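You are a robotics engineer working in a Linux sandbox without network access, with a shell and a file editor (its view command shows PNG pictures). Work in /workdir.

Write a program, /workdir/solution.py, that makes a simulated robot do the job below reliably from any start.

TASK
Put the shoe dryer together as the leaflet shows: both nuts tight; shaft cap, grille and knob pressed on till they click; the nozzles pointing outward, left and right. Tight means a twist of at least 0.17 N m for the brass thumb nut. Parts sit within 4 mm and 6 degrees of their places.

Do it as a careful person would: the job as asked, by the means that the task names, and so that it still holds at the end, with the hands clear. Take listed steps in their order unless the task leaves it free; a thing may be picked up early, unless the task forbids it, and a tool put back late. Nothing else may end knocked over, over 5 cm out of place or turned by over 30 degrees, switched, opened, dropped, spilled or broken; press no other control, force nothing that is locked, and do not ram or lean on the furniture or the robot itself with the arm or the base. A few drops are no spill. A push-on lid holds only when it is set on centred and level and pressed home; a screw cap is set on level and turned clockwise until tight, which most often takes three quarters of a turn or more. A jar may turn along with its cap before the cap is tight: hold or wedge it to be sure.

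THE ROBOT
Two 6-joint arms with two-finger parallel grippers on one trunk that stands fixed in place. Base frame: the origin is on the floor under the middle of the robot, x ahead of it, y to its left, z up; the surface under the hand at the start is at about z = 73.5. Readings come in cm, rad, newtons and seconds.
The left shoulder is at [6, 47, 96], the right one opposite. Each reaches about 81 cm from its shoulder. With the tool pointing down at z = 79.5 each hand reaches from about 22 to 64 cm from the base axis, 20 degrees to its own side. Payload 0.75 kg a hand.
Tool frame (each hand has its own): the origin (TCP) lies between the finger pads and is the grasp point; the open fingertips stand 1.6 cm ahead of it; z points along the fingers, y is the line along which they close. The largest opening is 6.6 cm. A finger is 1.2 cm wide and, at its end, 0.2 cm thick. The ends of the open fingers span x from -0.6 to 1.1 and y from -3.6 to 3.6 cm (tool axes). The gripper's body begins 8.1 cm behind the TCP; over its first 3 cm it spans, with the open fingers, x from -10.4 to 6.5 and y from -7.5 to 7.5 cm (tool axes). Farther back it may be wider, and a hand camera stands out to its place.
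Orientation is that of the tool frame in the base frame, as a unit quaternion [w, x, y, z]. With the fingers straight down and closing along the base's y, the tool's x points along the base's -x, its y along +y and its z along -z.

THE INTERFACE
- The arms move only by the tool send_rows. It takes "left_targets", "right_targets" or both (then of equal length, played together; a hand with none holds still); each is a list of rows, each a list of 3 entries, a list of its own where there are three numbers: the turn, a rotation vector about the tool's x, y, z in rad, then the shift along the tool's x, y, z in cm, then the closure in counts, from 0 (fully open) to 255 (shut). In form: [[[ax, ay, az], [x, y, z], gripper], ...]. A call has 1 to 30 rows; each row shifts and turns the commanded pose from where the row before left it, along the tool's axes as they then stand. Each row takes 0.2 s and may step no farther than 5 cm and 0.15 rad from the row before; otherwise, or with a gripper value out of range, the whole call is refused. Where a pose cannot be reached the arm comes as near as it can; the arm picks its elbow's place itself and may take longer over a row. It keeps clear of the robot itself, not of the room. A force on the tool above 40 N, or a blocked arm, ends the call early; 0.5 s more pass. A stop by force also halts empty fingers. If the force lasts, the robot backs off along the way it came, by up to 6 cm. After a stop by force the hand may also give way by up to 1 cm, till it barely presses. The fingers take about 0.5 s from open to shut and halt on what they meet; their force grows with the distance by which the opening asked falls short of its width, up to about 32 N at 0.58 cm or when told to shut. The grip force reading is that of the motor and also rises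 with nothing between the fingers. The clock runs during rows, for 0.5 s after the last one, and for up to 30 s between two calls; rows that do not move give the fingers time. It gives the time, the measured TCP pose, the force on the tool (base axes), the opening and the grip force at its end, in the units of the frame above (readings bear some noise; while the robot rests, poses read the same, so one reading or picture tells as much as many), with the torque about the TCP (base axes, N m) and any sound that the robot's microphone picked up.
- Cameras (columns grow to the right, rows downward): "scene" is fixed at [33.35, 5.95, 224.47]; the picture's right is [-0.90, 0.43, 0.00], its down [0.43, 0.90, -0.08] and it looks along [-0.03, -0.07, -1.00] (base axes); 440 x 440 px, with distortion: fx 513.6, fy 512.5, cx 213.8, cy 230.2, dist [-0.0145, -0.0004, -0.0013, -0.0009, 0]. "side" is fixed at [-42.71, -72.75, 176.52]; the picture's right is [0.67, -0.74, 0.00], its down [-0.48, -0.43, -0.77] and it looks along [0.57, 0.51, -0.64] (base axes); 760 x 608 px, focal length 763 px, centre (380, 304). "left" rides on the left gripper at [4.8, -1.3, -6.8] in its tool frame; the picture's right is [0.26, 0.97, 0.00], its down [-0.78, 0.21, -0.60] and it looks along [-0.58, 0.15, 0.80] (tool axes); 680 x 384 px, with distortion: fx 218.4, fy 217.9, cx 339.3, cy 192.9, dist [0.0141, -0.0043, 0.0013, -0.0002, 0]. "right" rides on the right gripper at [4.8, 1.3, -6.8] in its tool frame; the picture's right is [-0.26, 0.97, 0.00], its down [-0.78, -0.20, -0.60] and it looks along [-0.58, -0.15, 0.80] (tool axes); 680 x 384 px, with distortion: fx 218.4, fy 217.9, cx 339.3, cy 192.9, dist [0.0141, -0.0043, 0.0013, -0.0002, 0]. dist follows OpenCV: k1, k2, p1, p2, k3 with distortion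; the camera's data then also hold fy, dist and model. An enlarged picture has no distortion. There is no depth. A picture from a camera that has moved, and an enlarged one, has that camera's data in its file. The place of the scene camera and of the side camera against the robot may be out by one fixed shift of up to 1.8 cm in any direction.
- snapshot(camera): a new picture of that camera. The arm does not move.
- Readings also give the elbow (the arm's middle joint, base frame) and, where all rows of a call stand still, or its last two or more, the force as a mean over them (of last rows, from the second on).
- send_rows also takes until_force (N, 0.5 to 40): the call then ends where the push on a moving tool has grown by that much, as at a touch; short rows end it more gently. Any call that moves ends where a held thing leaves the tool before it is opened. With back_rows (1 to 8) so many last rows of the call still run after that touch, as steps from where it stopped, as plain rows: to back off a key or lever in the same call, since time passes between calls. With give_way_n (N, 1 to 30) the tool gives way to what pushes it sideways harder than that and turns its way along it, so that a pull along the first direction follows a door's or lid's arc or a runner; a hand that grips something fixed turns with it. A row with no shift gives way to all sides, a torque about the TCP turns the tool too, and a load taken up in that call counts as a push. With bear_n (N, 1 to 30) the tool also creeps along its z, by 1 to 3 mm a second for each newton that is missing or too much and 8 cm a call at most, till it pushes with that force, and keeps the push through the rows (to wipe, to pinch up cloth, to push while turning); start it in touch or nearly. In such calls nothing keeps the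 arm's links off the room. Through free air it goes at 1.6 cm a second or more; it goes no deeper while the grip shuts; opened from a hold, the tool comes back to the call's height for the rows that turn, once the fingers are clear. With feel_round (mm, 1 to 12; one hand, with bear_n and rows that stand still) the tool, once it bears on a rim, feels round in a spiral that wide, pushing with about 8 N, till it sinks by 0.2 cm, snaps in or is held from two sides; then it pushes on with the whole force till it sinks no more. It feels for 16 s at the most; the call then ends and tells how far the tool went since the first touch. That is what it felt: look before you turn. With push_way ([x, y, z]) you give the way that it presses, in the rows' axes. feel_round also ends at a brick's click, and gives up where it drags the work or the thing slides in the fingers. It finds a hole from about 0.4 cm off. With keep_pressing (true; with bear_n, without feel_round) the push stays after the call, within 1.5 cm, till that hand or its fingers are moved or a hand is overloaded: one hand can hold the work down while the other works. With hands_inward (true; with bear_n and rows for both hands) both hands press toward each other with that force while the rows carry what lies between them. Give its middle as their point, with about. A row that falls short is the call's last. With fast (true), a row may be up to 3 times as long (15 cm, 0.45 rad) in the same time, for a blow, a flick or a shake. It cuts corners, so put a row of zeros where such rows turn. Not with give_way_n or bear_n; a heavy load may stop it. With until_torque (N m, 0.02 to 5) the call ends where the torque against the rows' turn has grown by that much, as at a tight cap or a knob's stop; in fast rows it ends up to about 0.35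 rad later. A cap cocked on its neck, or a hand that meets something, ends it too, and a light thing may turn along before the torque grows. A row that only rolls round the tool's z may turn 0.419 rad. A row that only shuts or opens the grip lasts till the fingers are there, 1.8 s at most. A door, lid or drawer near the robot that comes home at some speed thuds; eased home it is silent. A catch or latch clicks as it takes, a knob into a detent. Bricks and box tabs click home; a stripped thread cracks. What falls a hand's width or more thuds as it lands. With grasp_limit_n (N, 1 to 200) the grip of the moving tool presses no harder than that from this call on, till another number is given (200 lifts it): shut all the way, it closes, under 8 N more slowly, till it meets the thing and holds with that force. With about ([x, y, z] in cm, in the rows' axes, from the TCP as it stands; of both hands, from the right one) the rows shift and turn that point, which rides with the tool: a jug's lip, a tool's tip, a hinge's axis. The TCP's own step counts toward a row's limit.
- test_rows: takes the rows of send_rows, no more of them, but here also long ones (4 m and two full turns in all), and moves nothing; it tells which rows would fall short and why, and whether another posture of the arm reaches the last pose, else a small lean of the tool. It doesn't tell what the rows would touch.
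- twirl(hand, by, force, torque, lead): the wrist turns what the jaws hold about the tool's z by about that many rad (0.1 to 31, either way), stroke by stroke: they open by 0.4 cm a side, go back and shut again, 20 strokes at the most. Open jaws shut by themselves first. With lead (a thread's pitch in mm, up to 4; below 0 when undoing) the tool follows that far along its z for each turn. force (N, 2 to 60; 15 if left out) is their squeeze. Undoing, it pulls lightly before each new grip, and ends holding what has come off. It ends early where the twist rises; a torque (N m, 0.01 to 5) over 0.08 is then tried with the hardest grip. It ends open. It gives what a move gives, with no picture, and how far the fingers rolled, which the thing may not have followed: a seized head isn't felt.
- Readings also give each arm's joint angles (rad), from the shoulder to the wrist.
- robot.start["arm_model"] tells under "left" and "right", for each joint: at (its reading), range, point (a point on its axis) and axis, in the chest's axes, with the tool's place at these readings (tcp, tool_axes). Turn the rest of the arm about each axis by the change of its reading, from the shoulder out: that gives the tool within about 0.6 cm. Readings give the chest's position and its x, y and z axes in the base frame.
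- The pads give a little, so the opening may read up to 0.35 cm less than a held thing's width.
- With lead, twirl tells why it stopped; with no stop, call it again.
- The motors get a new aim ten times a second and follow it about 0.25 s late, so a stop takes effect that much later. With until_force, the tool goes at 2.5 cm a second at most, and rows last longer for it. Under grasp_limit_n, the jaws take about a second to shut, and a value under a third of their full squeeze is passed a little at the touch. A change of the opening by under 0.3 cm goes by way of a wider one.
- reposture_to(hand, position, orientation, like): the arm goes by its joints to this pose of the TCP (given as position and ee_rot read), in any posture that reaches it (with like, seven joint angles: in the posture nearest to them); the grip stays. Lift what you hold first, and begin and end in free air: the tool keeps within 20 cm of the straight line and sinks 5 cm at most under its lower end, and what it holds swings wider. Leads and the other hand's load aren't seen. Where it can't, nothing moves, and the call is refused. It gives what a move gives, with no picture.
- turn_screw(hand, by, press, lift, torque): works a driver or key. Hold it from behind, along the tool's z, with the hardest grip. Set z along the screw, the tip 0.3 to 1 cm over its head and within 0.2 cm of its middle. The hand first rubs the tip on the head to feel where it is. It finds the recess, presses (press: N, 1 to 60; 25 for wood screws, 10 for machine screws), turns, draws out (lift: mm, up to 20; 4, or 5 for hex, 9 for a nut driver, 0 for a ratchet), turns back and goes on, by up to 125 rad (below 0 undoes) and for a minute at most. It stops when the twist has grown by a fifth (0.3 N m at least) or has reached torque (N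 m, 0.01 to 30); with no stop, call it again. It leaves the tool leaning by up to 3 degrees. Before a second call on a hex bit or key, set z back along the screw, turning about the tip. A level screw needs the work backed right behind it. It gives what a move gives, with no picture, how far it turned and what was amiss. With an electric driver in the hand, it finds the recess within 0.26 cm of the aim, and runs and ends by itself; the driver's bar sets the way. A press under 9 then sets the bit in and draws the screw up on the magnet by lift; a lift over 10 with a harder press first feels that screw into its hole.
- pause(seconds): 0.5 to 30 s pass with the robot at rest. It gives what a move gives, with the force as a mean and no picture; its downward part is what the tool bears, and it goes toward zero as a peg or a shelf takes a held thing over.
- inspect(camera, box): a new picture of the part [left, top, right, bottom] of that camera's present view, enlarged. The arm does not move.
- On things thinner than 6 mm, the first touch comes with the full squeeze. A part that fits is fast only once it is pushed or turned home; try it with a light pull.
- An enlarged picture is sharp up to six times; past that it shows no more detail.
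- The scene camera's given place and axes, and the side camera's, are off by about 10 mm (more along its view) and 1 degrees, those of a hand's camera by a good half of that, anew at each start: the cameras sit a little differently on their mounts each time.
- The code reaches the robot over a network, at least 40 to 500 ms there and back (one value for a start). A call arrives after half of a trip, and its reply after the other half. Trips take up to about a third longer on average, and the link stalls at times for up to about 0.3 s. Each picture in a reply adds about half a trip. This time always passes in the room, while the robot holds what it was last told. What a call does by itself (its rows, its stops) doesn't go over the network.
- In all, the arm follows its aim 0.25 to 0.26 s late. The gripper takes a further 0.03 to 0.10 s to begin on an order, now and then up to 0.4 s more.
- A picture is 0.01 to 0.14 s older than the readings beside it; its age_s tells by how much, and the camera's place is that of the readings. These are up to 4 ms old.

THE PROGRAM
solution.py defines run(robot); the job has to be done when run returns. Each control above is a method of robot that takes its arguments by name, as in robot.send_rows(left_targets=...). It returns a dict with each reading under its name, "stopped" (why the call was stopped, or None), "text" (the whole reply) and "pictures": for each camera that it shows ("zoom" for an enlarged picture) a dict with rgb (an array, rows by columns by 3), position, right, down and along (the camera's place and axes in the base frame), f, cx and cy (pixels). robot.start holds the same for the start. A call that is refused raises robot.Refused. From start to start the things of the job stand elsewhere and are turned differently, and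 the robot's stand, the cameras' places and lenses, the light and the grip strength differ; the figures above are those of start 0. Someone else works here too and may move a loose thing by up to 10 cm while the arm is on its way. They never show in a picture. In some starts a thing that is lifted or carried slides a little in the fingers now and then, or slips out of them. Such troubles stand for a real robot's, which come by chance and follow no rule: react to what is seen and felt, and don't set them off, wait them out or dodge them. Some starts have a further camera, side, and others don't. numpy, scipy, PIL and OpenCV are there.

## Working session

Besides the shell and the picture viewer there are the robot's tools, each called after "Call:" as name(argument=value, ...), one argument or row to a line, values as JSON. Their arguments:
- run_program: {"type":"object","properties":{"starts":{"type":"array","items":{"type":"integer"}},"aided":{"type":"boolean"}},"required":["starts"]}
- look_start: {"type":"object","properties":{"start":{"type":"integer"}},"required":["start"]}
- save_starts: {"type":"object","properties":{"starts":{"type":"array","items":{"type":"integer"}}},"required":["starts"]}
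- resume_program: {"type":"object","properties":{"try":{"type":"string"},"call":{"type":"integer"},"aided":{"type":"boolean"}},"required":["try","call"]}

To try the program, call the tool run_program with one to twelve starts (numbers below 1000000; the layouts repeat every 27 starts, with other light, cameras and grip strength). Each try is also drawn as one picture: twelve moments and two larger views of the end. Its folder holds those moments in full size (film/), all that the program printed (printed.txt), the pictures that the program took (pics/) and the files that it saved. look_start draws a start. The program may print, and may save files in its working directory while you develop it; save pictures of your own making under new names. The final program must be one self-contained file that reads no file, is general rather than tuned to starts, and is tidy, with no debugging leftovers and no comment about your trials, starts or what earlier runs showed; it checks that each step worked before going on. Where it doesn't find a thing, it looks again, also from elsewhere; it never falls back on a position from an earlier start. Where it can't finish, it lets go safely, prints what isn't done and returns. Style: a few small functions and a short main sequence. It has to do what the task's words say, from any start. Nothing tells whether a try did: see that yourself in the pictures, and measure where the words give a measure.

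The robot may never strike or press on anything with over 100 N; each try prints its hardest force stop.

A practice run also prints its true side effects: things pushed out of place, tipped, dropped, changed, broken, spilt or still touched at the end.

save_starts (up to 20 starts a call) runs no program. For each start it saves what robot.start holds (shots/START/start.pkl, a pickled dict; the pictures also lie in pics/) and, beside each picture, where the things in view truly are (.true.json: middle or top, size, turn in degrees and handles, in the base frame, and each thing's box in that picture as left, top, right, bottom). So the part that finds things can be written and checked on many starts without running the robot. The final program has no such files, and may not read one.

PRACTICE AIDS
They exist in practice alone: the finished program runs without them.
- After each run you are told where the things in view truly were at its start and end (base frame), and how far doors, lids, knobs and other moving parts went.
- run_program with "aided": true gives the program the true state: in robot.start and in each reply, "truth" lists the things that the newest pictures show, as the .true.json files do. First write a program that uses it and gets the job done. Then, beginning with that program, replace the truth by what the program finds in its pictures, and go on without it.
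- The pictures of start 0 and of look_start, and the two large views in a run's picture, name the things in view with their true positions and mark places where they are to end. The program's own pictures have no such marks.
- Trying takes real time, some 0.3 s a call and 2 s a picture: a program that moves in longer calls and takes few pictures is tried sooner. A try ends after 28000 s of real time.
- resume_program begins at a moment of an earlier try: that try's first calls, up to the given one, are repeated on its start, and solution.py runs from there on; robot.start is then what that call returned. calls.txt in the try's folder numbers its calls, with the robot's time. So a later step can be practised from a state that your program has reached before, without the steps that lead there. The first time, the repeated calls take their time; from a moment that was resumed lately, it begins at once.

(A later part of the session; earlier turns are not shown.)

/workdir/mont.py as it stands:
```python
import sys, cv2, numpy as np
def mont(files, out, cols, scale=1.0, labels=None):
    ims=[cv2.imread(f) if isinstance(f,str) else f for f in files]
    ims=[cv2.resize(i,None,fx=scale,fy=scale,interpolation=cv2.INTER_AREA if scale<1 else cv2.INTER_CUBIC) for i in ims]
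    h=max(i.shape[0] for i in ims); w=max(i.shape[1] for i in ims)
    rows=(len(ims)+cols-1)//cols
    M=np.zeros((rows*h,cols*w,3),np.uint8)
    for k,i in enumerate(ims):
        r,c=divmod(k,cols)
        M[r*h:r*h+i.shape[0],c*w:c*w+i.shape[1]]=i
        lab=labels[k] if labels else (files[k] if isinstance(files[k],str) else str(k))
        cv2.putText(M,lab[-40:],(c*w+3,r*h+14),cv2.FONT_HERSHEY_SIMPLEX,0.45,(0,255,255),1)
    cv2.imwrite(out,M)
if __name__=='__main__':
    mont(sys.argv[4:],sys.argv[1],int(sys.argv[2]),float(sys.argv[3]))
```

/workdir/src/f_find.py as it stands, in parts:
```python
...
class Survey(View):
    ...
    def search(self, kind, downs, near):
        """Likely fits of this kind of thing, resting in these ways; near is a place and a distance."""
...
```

View /workdir/v/a.png

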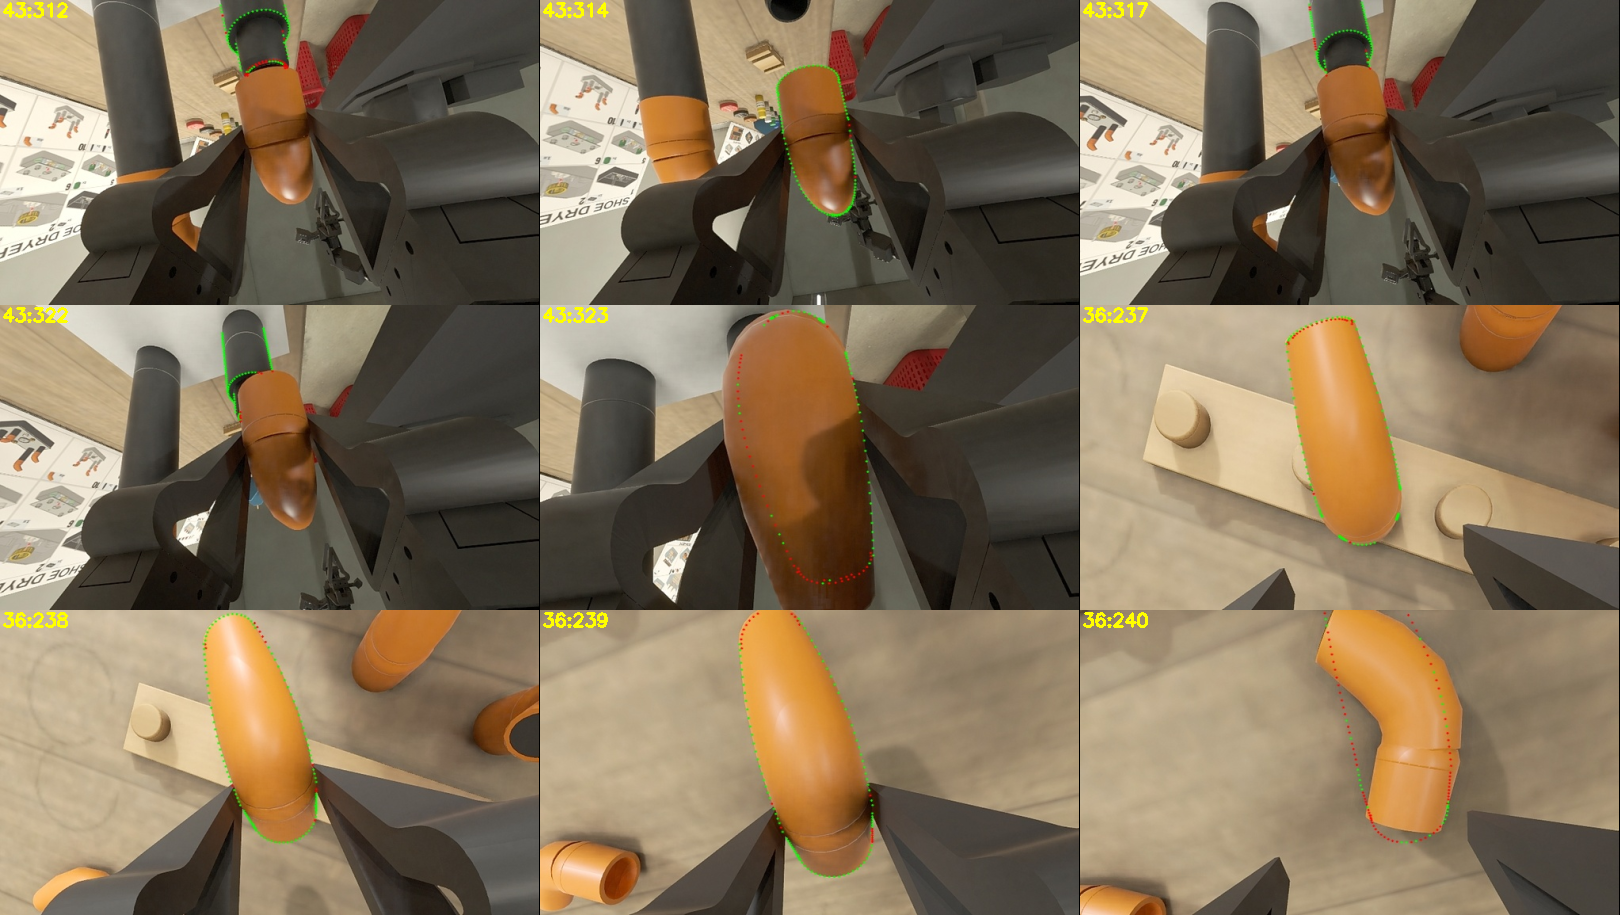

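```bash
cd /workdir && cat > nz2.py <<'E'
import sys,re,glob,numpy as np
for f in sorted(sum([glob.glob('runs/%s_start*/log.txt'%a) for a in sys.argv[1:]],[])):
    blocks=re.split(r'(?m)^(?=MOVE)',open(f).read())
    for b in blocks:
        if b.startswith('MOVE nozzle'):
            l=b.splitlines()[0]; v=[np.array(x.split(),float) for x in re.findall(r'\[(.*?)\]',l)]
            h=re.search(r'hold (\S+) \S+ (\S+) \[(.*?)\]',b); tr=re.findall('Trouble: (.*)',b)
            tag='DOWN' if ' False ' in l else 'OFFTUBE' if v[0][2]>84 else ''
            if tag: print(f.split('/')[1],tag,l.split()[2],l.split()[4],'lean',round(np.degrees(np.arccos(-v[1][2]))),'goal z',v[2][2],h and (h[2],np.round(np.array(h[3].split(),float),1)[:3].tolist()),tr[:1])
E
python nz2.py 022 028 029 030; cat dev.py | head -40; cat t20.py
```

```text
022_start35 OFFTUBE right 5.2 lean 8 goal z 92.0 ('3.21', [-0.1, -0.0, -0.3]) []
029_start28 DOWN right 11.6 lean 0 goal z 73.5 ('3.18', [0.0, 0.0, -0.1]) []
029_start31 OFFTUBE right 3.5 lean 8 goal z 86.0 ('3.21', [0.0, -0.0, -0.1]) []
029_start46 OFFTUBE left 6.4 lean 20 goal z 86.0 ('3.3', [-0.0, -0.1, -0.1]) []
029_start47 OFFTUBE right 3.3 lean 0 goal z 92.0 ('3.23', [-0.0, 0.0, -0.2]) []
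030_start29 OFFTUBE left 4.5 lean 14 goal z 92.0 ('3.3', [0.5, -0.1, -0.4]) ['the nozzle does not sit right']
030_start29 OFFTUBE left 3.4 lean 0 goal z 92.0 ('3.19', [0.0, 0.1, -0.4]) []
030_start34 OFFTUBE right 2.1 lean 0 goal z 86.0 None ['the nozzle is not where it was']
030_start34 OFFTUBE right 5.2 lean 8 goal z 86.0 ('3.19', [0.0, 0.0, -0.2]) []
030_start36 OFFTUBE right 4.8 lean 0 goal z 86.0 ('3.21', [-0.1, -0.1, -0.2]) []
030_start36 OFFTUBE right 3.3 lean 0 goal z 92.0 ('3.19', [-0.0, -0.0, -0.2]) []
030_start41 DOWN right 10.4 lean 18 goal z 75.9 ('3.19', [0.1, 0.0, -0.2]) []
030_start41 DOWN right 35.6 lean 16 goal z 75.9 ('3.22', [0.2, 0.1, -0.0]) []
030_start41 OFFTUBE right 6.1 lean 30 goal z 86.0 ('3.19', [0.2, 0.1, -0.2]) []
030_start43 OFFTUBE left 6.0 lean 14 goal z 92.0 ('3.27', [-0.0, 0.1, -0.1]) []
030_start43 OFFTUBE right 7.8 lean 44 goal z 86.0 ('3.21', [-0.2, -0.0, -0.3]) []
030_start52 OFFTUBE right 7.7 lean 22 goal z 86.0 ('3.2', [0.0, 0.2, -0.1]) []
030_start55 DOWN right 11.9 lean 0 goal z 73.5 ('3.17', [-0.0, 0.1, -0.3]) []
import sys,pickle,glob,time,os
sys.path.insert(0,'/workdir')
from mont import mont
PAR={}
def P(n,v): return PAR.setdefault(n,v)
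for f in sorted(glob.glob('/workdir/src/[a-y]_*.py')): exec(compile(open(f).read(),f,'exec'))
np.set_printoptions(precision=2,suppress=True,linewidth=200)
def quat(q): return Rotation.from_quat([q[1],q[2],q[3],q[0]]).as_matrix()
def campose(p):
    u,_,v=np.linalg.svd(np.c_[p['right'],p['down'],p['along']]); return pose(p['position'],u@v)
def load(f): return pickle.load(open(f,'rb'))
def overlay(view,shape,T,col=(0,255,0),im=None,gamma=0.7):
    if im is None: im=(255*(view.rgb[:,:,::-1]/255.)**gamma).astype('u1').copy()
    rows=view.visible(shape,T,3000)
    if len(rows):
        _,at,n=view.project(rows,T); d,s=view.nearest_edges(at,n,rows[:,6],3)
        for a,dd,ss in zip(at,d,s): cv2.circle(im,tuple(np.round(a*4).astype(int)),3,col if abs(dd)<1.5 and ss>.25 else (0,0,255),-1,cv2.LINE_AA,2)
    return im
def merge(tiles,k=3):
    f=tiles[0]['f']; n=440*k
    cx=max(t['cx'] for t in tiles); cy=max(t['cy'] for t in tiles); rgb=np.zeros((n,n,3),'u1')
    for t in tiles:
        s=f/t['f']; M=np.array([[s,0,cx-s*t['cx']],[0,s,cy-s*t['cy']]])
        cv2.warpAffine(t['rgb'],M,(n,n),rgb,cv2.INTER_LINEAR,cv2.BORDER_TRANSPARENT)
    return dict(tiles[0],rgb=rgb,f=f,cx=cx,cy=cy)
import json
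def pic(f):
    p=json.load(open(f[:-4]+'.json')); p={k:(np.array(v) if isinstance(v,list) else v) for k,v in p.items()}; p['rgb']=cv2.imread(f)[:,:,::-1]; return p
def survey(s): return load(glob.glob(f'/workdir/runs/*_start{s}/survey.pkl')[0])
NAMES={'dryer housing':'housing','dryer lid':'lid','yellow fan wheel':'fan','red shaft cap':'cap','blue filter':'filter','green charcoal pot':'pot','long air tube':'long tube','short air tube':'short tube','orange nozzle':'nozzle'}
def truths(tr):
    out={}
    for t in tr:
        if t['name'] not in NAMES: continue
        k=NAMES[t['name']]; T=flat(*t['centre'][:2],t['foot_top_z'][0],t.get('yaw',0)*DEG)
        if k=='nozzle' and t.get('tilt',0)<5: T=T@pose((-1.4,0,0))
        out[(k,)+tuple(np.round(t['centre'],0))]=(k,T,t)
    return list(out.values())
def scene_view(s):
    d=survey(s); m=merge(d['tiles']); V=View(m,campose(m)); tr=truths(d['truth'])
from dev import *
ALL=[s for v in SLOTS.values() for s in v]
def lean(T): return math.acos(-T[2,2])/DEG
def dump(B,s,slot):
    pickle.dump(([(t.kind,t.T.copy(),[i for i,x in enumerate(ALL) if x is t.slot]) for t in B.things],[i for i,x in enumerate(ALL) if x is slot][0]),open(f'v/fail{s}_{slot.kind[:3]}.pkl','wb'))
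def undump(s,k):
    B=bench_of(s); th,i=load(f'v/fail{s}_{k}.pkl'); B.things=[]
    for k,T,j in th: B.things.append(Thing(k,T)); B.things[-1].slot=ALL[j[0]] if j else None
    return B,ALL[i]
def sim(s):
    B=bench_of(s); t0=time.process_time(); H=B.housing.T
    if os.environ.get('CACHE') and os.path.exists(f'v/site{s}.pkl'):
        site,h=load(f'v/site{s}.pkl'); site=H if np.allclose(site,H) else site
    else: site=B.best_site(); h=0; pickle.dump((site,h),open(f'v/site{s}.pkl','wb'))
    txt=f'{s}: H({H[0,3]:.0f},{H[1,3]:.0f})->({site[0,3]:.0f},{site[1,3]:.0f}) h={h:.0f} [{time.process_time()-t0:.0f}s]'; n=0; dumped=set()
    if site is not H:
        B.reserved=B.swept(site)
        for k in range(10):
            way=[t for t in B.loose() if B.in_path(site,carry(t.T,t.shape.corners))]
            if not way: break
            m=cheapest(B.aside(t,[]) for t in way)
            if m.thing is None or m.cost==np.inf: txt+=' CANNOT CLEAR '+str([t.kind for t in way]); break
            m.thing.T=m.goal; txt+=f' ~{m.thing.kind}'; n+=1
        m=B.tugs(site,B.terrain()); txt+=f' tug {m.side[0]}{m.cost:.0f} |'; B.housing.T=site; B.reserved=[]
    for name,slots in SLOTS.items():
        for slot in B.in_order(slots):
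            if not B.loose(slot.kind): txt+=' none:'+slot.kind; continue
            for k in range(4):
                m=B.next_move(slot)
                if (m.cost==np.inf or m.slot is not slot) and slot.kind not in dumped: dump(B,s,slot); dumped|={slot.kind} if m.cost==np.inf or k else set()
                if m.cost==np.inf: txt+=f' FAIL:{slot.kind}'; break
                m.thing.T=m.goal
                if m.slot is slot: m.thing.slot=slot; txt+=f' {m.side[0]}{lean(m.pick):.0f}'+(f'(c{m.cost:.0f})' if m.cost>12 else ''); break
                txt+=f' {"^" if m.slot else "~"}{m.thing.kind}'; n+=1
            else: txt+=' LOOP:'+slot.kind
            if not B.fitted(slot): t=B.loose(slot.kind)[0]; t.slot=slot; t.T=B.housing.T@slot.place
            if slot.kind=='nut':
                t=B.fitted(slot); c=B.strokes(t.T,B.terrain(t)); txt+=f'[{c[0]:.0f},{c[3]:.1f}]'
    print(txt,f'extra={n} {time.process_time()-t0:.0f}s',flush=True)
if __name__=='__main__':
    for s in sys.argv[1:]: sim(int(s))
```

```bash
cd /workdir && wc -l src/*.py && cat src/h_bench.py
```

```text
   243 src/a_geom.py
   142 src/b_models.py
   212 src/c_track.py
   160 src/d_chain.py
   195 src/e_arm.py
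   201 src/f_find.py
   169 src/g_plan.py
   281 src/h_bench.py
   252 src/i_cell.py
   387 src/j_hands.py
   155 src/k_job.py
  2397 total


# ---------------------------------------------------------------- planning moves

Slot = collections.namedtuple("Slot", "kind place rim")
SLOTS = {  # each part's place on the housing, and the height at which it first meets its seat
    "fan": [Slot("fan", flat(0, 0, 1.8), 4.75)],
    "cap": [Slot("cap", flat(0, 0, 4.0), 4.75)],
    "filter": [Slot("filter", flat(x, y, 0.4, math.pi / 2), 3.4) for x, y in GUIDES],
    "pot": [Slot("pot", flat(x, y, 0.55), 1.5) for x, y in RINGS],
    "lid": [Slot("lid", flat(0, 0, RIM), 7.85)],
    "nut": [Slot("nut", flat(x, y, DECK + THREAD), 7.85) for x, y in STUDS],
    "grille": [Slot("grille", flat(0, 0, DECK - 0.28), DECK)],
    "knob": [Slot("knob", flat(*TIMER, DECK), 7.3)],
    "tube": [Slot("long tube" if y > 0 else "short tube", flat(x, y, DECK), 8.6) for x, y in SPIGOTS],
    "nozzle": [Slot("nozzle", flat(x, y, z - 2.3, math.pi * (x < 0)), z)
               for x, y in SPIGOTS for z in [DECK + (14.2 if y > 0 else 8.2)]],
}
ALL_SLOTS = [slot for slots in SLOTS.values() for slot in slots]
Move = collections.namedtuple("Move", "cost thing side pick goal slot")
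NO_MOVE = Move(np.inf, None, None, None, None, None)


def cheapest(moves):
    return min(moves, key=lambda move: move.cost, default=NO_MOVE)


def tippy(kind, T):
    return TIPPY.get(kind, 0) * (T[2, 2] > 0.9)


def box_gaps(T, points):
    """How far the points lie outside the footprint of a housing at T."""
    local = abs((points - T[..., None, :2, 3]) @ T[..., :2, :2]) - (13.5, 7.5)
    return norm(np.maximum(local, 0), axis=-1) + np.minimum(local.max(-1), 0)


class Bench:
    """What stands where, and how it can be moved."""

    def __init__(self, chains):
        self.chains, self.things, self.reserved, self.failed, self.ghosts = chains, [], [], [], []
        self.ground, self.table = np.full(Terrain.SIZE, TABLE - 0.1, np.float32), np.zeros(Terrain.SIZE, bool)
        self.grid = table_grid(Terrain.CELL, *[(a + 0.1, a + Terrain.CELL * n) for a, n in zip(Terrain.LOW, Terrain.SIZE)])

    def all(self, kind):
        return [thing for thing in self.things if thing.kind == kind]

    def loose(self, kind=None):
        return [t for t in self.things if t.kind in GRIPS and t.slot is None and kind in (None, t.kind)]

    def missing(self, kind):
        return KINDS[kind].count - len(self.all(kind))

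    @property
    def housing(self):
        return self.all("housing")[0]

    def fitted(self, slot):
        return next((thing for thing in self.things if thing.slot is slot), None)

    def on_housing(self, thing):
        return box_gaps(self.housing.T, thing.middle()[None, :2])[0] < 0.5

    def furnish(self):
        """Add the filters' stand, and lift what stands on the rack."""
        filters = self.all("filter")
        if len(filters) == 2 and not self.all("stand") and norm(filters[0].middle() - filters[1].middle()) < 6:
            x, y, _ = (filters[0].middle() + filters[1].middle()) / 2
            self.things.append(Thing("stand", flat(x, y, TABLE, yaw_of(filters[0].T))))
        for rack, thing in itertools.product(self.all("rack"), self.loose()):
            if (abs(carry(inv(rack.T), thing.T[:3, 3])) < (12.9, 2.7, 2)).all() and thing.T[2, 2] > 0.98:
                thing.T[2, 3] = TABLE + 0.8

    def terrain(self, *without):
        hulls = [hull for thing in self.things if thing not in without for hull in thing.hulls()]
        return Terrain(self.ground, PLATFORM.hulls + hulls, self.failed)

    def options(self, kind, T, terrain, extra=0):
        return {side: best_turns(chain, kind, T, terrain, extra) for side, chain in self.chains.items()}

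    def seatings(self, kind, goal, terrain, extra=0):
        """Per arm, the cost of seating a part with each grip."""
        leans = np.arccos(-grips_of(kind)[:, 0, 2, 2].clip(-1, 1))
        return {side: cost + leans for side, (cost, _) in self.options(kind, goal, terrain, extra).items()}

    def strokes(self, T, terrain):
        """The best way to spin a nut at T: its cost, the arm, the tool's first pose and the free angle."""
        spins, ways = np.linspace(-2.7, 2.7, 19), []
        for (side, chain), lean in itertools.product(self.chains.items(), (0, 3, 6)):
            x, y, _ = T[:3, 3] - chain.shoulder
            axis = pose(T[:3, 3] + 0.65 * UP, about_z(math.atan2(y, x)) @ about_y(-lean * DEG) @ DOWNWARD)
            tools = np.array([axis @ flat(0, 0, 0, spin) @ pose(-PADS) for spin in spins])
            cost = efforts(chain, tools, terrain, 3.8)
            ways += [(cost[k:k + n + 1].mean() + lean / 2 + 20 / n, side, tools[k], spins[k + n] - spins[k])
                     for n in (13, 10, 7, 4) for k in range(len(spins) - n)]
        return min(ways, key=lambda way: way[0])

    def joined(self, thing, picks, puts, goal, slot=None):
        moves = []
        for side, (cost, tools) in picks.items():
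            best = np.argmin(cost + puts[side])
            moves.append(Move(cost[best] + puts[side][best], thing, side, tools[best], goal, slot))
        return cheapest(moves)

    def direct(self, thing, slot, terrain):
        goal = self.housing.T @ slot.place
        return self.joined(thing, self.options(thing.kind, thing.T, terrain),
                           self.seatings(thing.kind, goal, terrain), goal, slot)

    def relay(self, thing, slot, terrain):
        """The best move to a free seat, in any turn, from which the thing can go on to the slot."""
        kind, moves = thing.kind, []
        picks, seats = self.options(kind, thing.T, terrain), self.seatings(kind, self.housing.T @ slot.place, terrain)
        for other, yaw in itertools.product(ALL_SLOTS, range(0, 360, 45) if kind == "nozzle" else [0]):
            stop = other._replace(place=other.place @ flat(0, 0, 0, yaw * DEG))
            if other.kind == kind and not self.fitted(other) and norm(self.housing.T @ stop.place - thing.T) > 0.6:
                puts = self.seatings(kind, self.housing.T @ stop.place, terrain)
                move = self.joined(thing, picks, puts, self.housing.T @ stop.place, stop)
                moves.append(move._replace(cost=move.cost + min((puts[side] + seats[side]).min() for side in SIDES)))
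        return cheapest(moves)

    def free_spots(self, thing, terrain, shun):
        """Roomy places on the table within easy reach, with what speaks against each."""
        bare = (terrain.levels[0] < TABLE) & self.table
        for T in self.reserved:
            bare &= box_gaps(T, self.grid[..., :2]) > 1.5
        room = Terrain.CELL * cv2.distanceTransform(bare.astype(np.uint8), cv2.DIST_L2, 3)[::8, ::8]
        places = self.grid[::8, ::8]
        room = room - norm(thing.shape.corners[:, :2], axis=1).max()
        far = np.min([norm(places - chain.shoulder, axis=2) for chain in self.chains.values()], 0)
        cost = 6 / room.clip(0.1, 6) + 0.15 * np.maximum(far - 60, 0) + 0.3 * np.maximum(27 - places[..., 0], 0)
        cost[(room < 1.0) | (abs(places[..., 1]) > 54) | (far > 72)] = np.inf
        for place in shun:
            cost += 0.5 * np.maximum(16 - norm(places[..., :2] - place[:2], axis=2), 0)
        while np.isfinite(cost.min()):
            best = np.unravel_index(cost.argmin(), cost.shape)
            yield cost[best], places[best]
            cost[norm(places - places[best], axis=2) < 6] = np.inf

    def detour(self, thing, goals, terrain, shun=()):
        """The best move to a spot on the table from which the thing can go on to one of the goals."""
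        kind, moves = thing.kind, []
        picks = self.options(kind, thing.T, terrain)
        if not any(np.isfinite(cost).any() for cost, _ in picks.values()):
            return NO_MOVE
        seats = [self.seatings(kind, goal, terrain) for goal in goals]
        for against, place in itertools.islice(self.free_spots(thing, terrain, shun), 24 if kind != "nozzle" else 9):
            for rest in rests_of(kind):
                T = resting(kind, shifted(rest, place), 0)
                puts = {side: cost for side, (cost, _) in self.options(kind, T, terrain).items()}
                move = self.joined(thing, picks, puts, T)
                onward = min((puts[side] + seat[side]).min() for side in SIDES for seat in seats)
                moves.append(move._replace(cost=move.cost + against + min(onward, 30 - 11 * T[2, 2]) + tippy(kind, T)))
        return cheapest(moves)

    def parking(self, thing, chain, held):
        """Where a held thing can be set down; if need be, just as it hangs in the hand."""
        terrain = self.terrain(thing)
        spots = [(against + tippy(thing.kind, rest), resting(thing.kind, shifted(rest, place), 0))
                 for against, place in itertools.islice(self.free_spots(thing, terrain, ()), 16)
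                 for rest in rests_of(thing.kind)]
        spots += [(against + 25, resting(thing.kind, pose(spot[:3, 3], about_z(yaw * DEG) @ DOWNWARD @ held[:3, :3]), 0.6))
                  for against, spot in spots[::len(rests_of(thing.kind))] for yaw in range(0, 360, 45)]
        turns = np.array([flat(0, 0, 0, a * DEG) for a in (range(0, 360, 12) if thing.kind in ROUND else [0])])
        return min(spots, key=lambda s: s[0] + efforts(chain, s[1] @ turns @ inv(held), terrain, opening(thing.kind)).min())[1]

    def goals(self, kind):
        base = self.reserved[-1] if self.reserved else self.housing.T
        return [base @ slot.place for slot in ALL_SLOTS if slot.kind == kind]

    def blocker(self, thing, goal, spared):
        """A loose thing that is in the way of picking this one up, or of seating it."""
        def possible(without):
            terrain = self.terrain(thing, *without)
            picks = self.options(thing.kind, thing.T, terrain)
            seats = [np.zeros(1)] if goal is None else self.seatings(thing.kind, goal, terrain).values()
            return min(cost.min() for cost, _ in picks.values()) + min(cost.min() for cost in seats) < 22

        ends = [thing.middle()] + ([] if goal is None else [goal[:3, 3]])
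        others = sorted((t for t in self.loose() if t not in spared and t.kind not in ("lid", "filter")),
                        key=lambda t: min(norm(t.middle() - end) for end in ends))[:8]
        if possible([]) or not possible(others):
            return None
        return next((t for t in others if possible([t])), None) or next(
            t for k, t in enumerate(others) if possible(others[:k + 1]))

    def aside(self, thing, shun, spared=()):
        """The next move toward getting a thing out of the way."""
        move = self.detour(thing, self.goals(thing.kind), self.terrain(thing), shun)
        other = None if move.cost < np.inf or len(spared) > 3 else self.blocker(thing, None, [thing, *spared])
        return self.aside(other, [thing.middle(), *shun], [thing, *spared]) if other else move

    def next_move(self, slot, brushed=()):
        """The next move toward filling a slot; if need be, one that brushes other loose parts."""
        goal, things = self.housing.T @ slot.place, self.loose(slot.kind)
        terrains = {thing: self.terrain(thing, *brushed) for thing in things}
        move = cheapest(self.direct(thing, slot, terrains[thing]) for thing in things)
        if move.cost < 16:
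            return move
        staged = cheapest(self.relay(thing, slot, terrains[thing]) for thing in things)
        if slot.kind not in TIPPY or staged.cost > 30:
            staged = cheapest([staged] + [self.detour(thing, [goal], terrains[thing]) for thing in things])
        if min(move.cost, staged.cost - 3) < 30:
            return move if move.cost < staged.cost + 3 else staged
        for thing in things:
            other = None if brushed else self.blocker(thing, goal, [thing])
            aside = self.aside(other, [thing.middle(), goal[:3, 3]], [thing]) if other else NO_MOVE
            if aside.cost < np.inf:
                return aside
        near = [t for t in self.loose() if min(norm(t.middle() - thing.middle()) for thing in things) < 9]
        best = cheapest([move, staged])
        return best if best.cost < np.inf or brushed else self.next_move(slot, near)

    def in_order(self, slots):
        """Those far from the arm that brings the parts first, and of these the low ones."""
        y = sum(thing.T[1, 3] for thing in self.loose(slots[0].kind))
        shoulder = self.chains["left" if y > 0 else "right"].shoulder
        return sorted(slots, key=lambda s: (-norm((self.housing.T @ s.place)[:2, 3] - shoulder[:2]) // 8, s.rim))

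    def toil(self, T, picks, cramps):
        """About what the job costs with the housing at T, given the costs of each pick and of each slot's tightness."""
        total = sum(min(self.strokes(T @ slot.place, None)[0], 60) for slot in SLOTS["nut"])
        for slot, cramp in zip(ALL_SLOTS, cramps):
            seats = self.seatings(slot.kind, T @ slot.place, None, cramp)
            direct = [(picks[thing][side][0] + seats[side]).min() for thing in self.loose(slot.kind) for side in SIDES]
            staged = min(seats[side].min() for side in SIDES) + (30 if slot.kind == "lid" else 12)
            total += 0.5 * min(*direct, staged, 100)
        return total

    def tugs(self, T, terrain):
        """The best way to slide the housing to T by the wall that leads."""
        way = (self.housing.T[:3, :3].T @ (T[:3, 3] - self.housing.T[:3, 3]))[:2]
        walls, moves = np.array([13.3, 7.3]), []
        front = np.argmax(abs(way) / walls)
        along = np.eye(2)[1 - front]
        for aside in (0, -1.3, 1.3, -2.6, 2.6):
            place = np.clip(way * walls[front] / abs(way[front]) + aside * along, 2 * along - walls, walls - 2 * along)
            grips = np.array([pinch(WALL, (*place, WALL.heights[0]), (turns + (1 - front) / 2) * math.pi, lean * DEG)
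                              for turns in (0, 1) for lean in range(-50, 51, 10)])
            for side, chain in self.chains.items():
                cost = efforts(chain, self.housing.T @ grips, terrain, 2.2) + efforts(chain, T @ grips, None, 2.2)
                tool = self.housing.T @ grips[cost.argmin()]
                moves.append(Move(cost.min() + 2 * abs(aside), self.housing, side, tool, T, None))
        return cheapest(moves)

    def swept(self, T):
        return [shifted(self.housing.T, k * (T - self.housing.T)[:3, 3]) for k in np.linspace(0, 1, 9)]

    def in_path(self, T, points):
        gaps = box_gaps(np.array(self.swept(T)), points[:, :2]).min(1)
        return gaps[1:].min() < min(gaps[0] - 0.1, 1.5)

    def best_site(self):
        """Where the housing should stand so that the arms can do every step."""
        start, fixed = self.housing.T, self.terrain(*self.loose(), *self.all("stand"))
        clear = self.terrain(self.housing, *self.loose(), *self.all("stand"))
        picks = {thing: self.options(thing.kind, thing.T, clear) for thing in self.loose()}
        box = Terrain(np.zeros_like(self.ground), self.housing.hulls())
        cramps = [crowding(start @ slot.place @ grips_of(slot.kind), box, opening(slot.kind)) for slot in ALL_SLOTS]
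        clutter = self.grid[::3, ::3][((self.ground > TABLE + 1) | ~self.table)[::3, ::3]]
        clutter = clutter[norm(clutter - start[:3, 3], axis=1) < 45]
        outlines = {t: carry(t.T, np.r_[t.shape.corners, t.shape.edges[::2, :3]]) for t in self.things if t is not self.housing}
        sites = []
        for dx, dy in itertools.product(np.arange(-24, 4, 2), np.arange(-18, 24, 2)):
            T = shifted(start, (dx, dy, 0))
            way = [t for t, points in outlines.items() if self.in_path(T, points)]
            if math.hypot(dx, dy) > 3 and all(t.kind in ROUND + ("nozzle",) for t in way) and not self.in_path(T, clutter):
                cost = 1 + 0.05 * math.hypot(dx, dy) + 2.5 * len(way) + 0.3 * self.tugs(T, fixed).cost
                sites += [(cost + self.toil(T, picks, cramps), T)] if cost < np.inf else []
        sites = sorted(sites, key=lambda site: site[0])[:14] + [(self.toil(start, picks, cramps), start)]
        return min(sites, key=lambda site: site[0] + self.shut_in(site[1]))[1]

    def shut_in(self, T):
        """A penalty for loose things that the closed housing at T would keep from being picked up."""
        hulls = [h for t in self.all("rack") for h in t.hulls()] + [h.moved(T) for h in SHAPES["closed housing"].hulls]
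        terrain = Terrain(self.ground, PLATFORM.hulls + hulls)
        near = [t for t in self.loose() if t.kind != "filter" and box_gaps(T, t.middle()[None, :2])[0] < 16
                and not self.in_path(T, carry(t.T, t.shape.corners))]
        costs = [min(cost.min() for cost, _ in self.options(t.kind, t.T, terrain).values()) for t in near]
        return sum(np.clip(cost - 5, 0, 40) for cost in costs)
```

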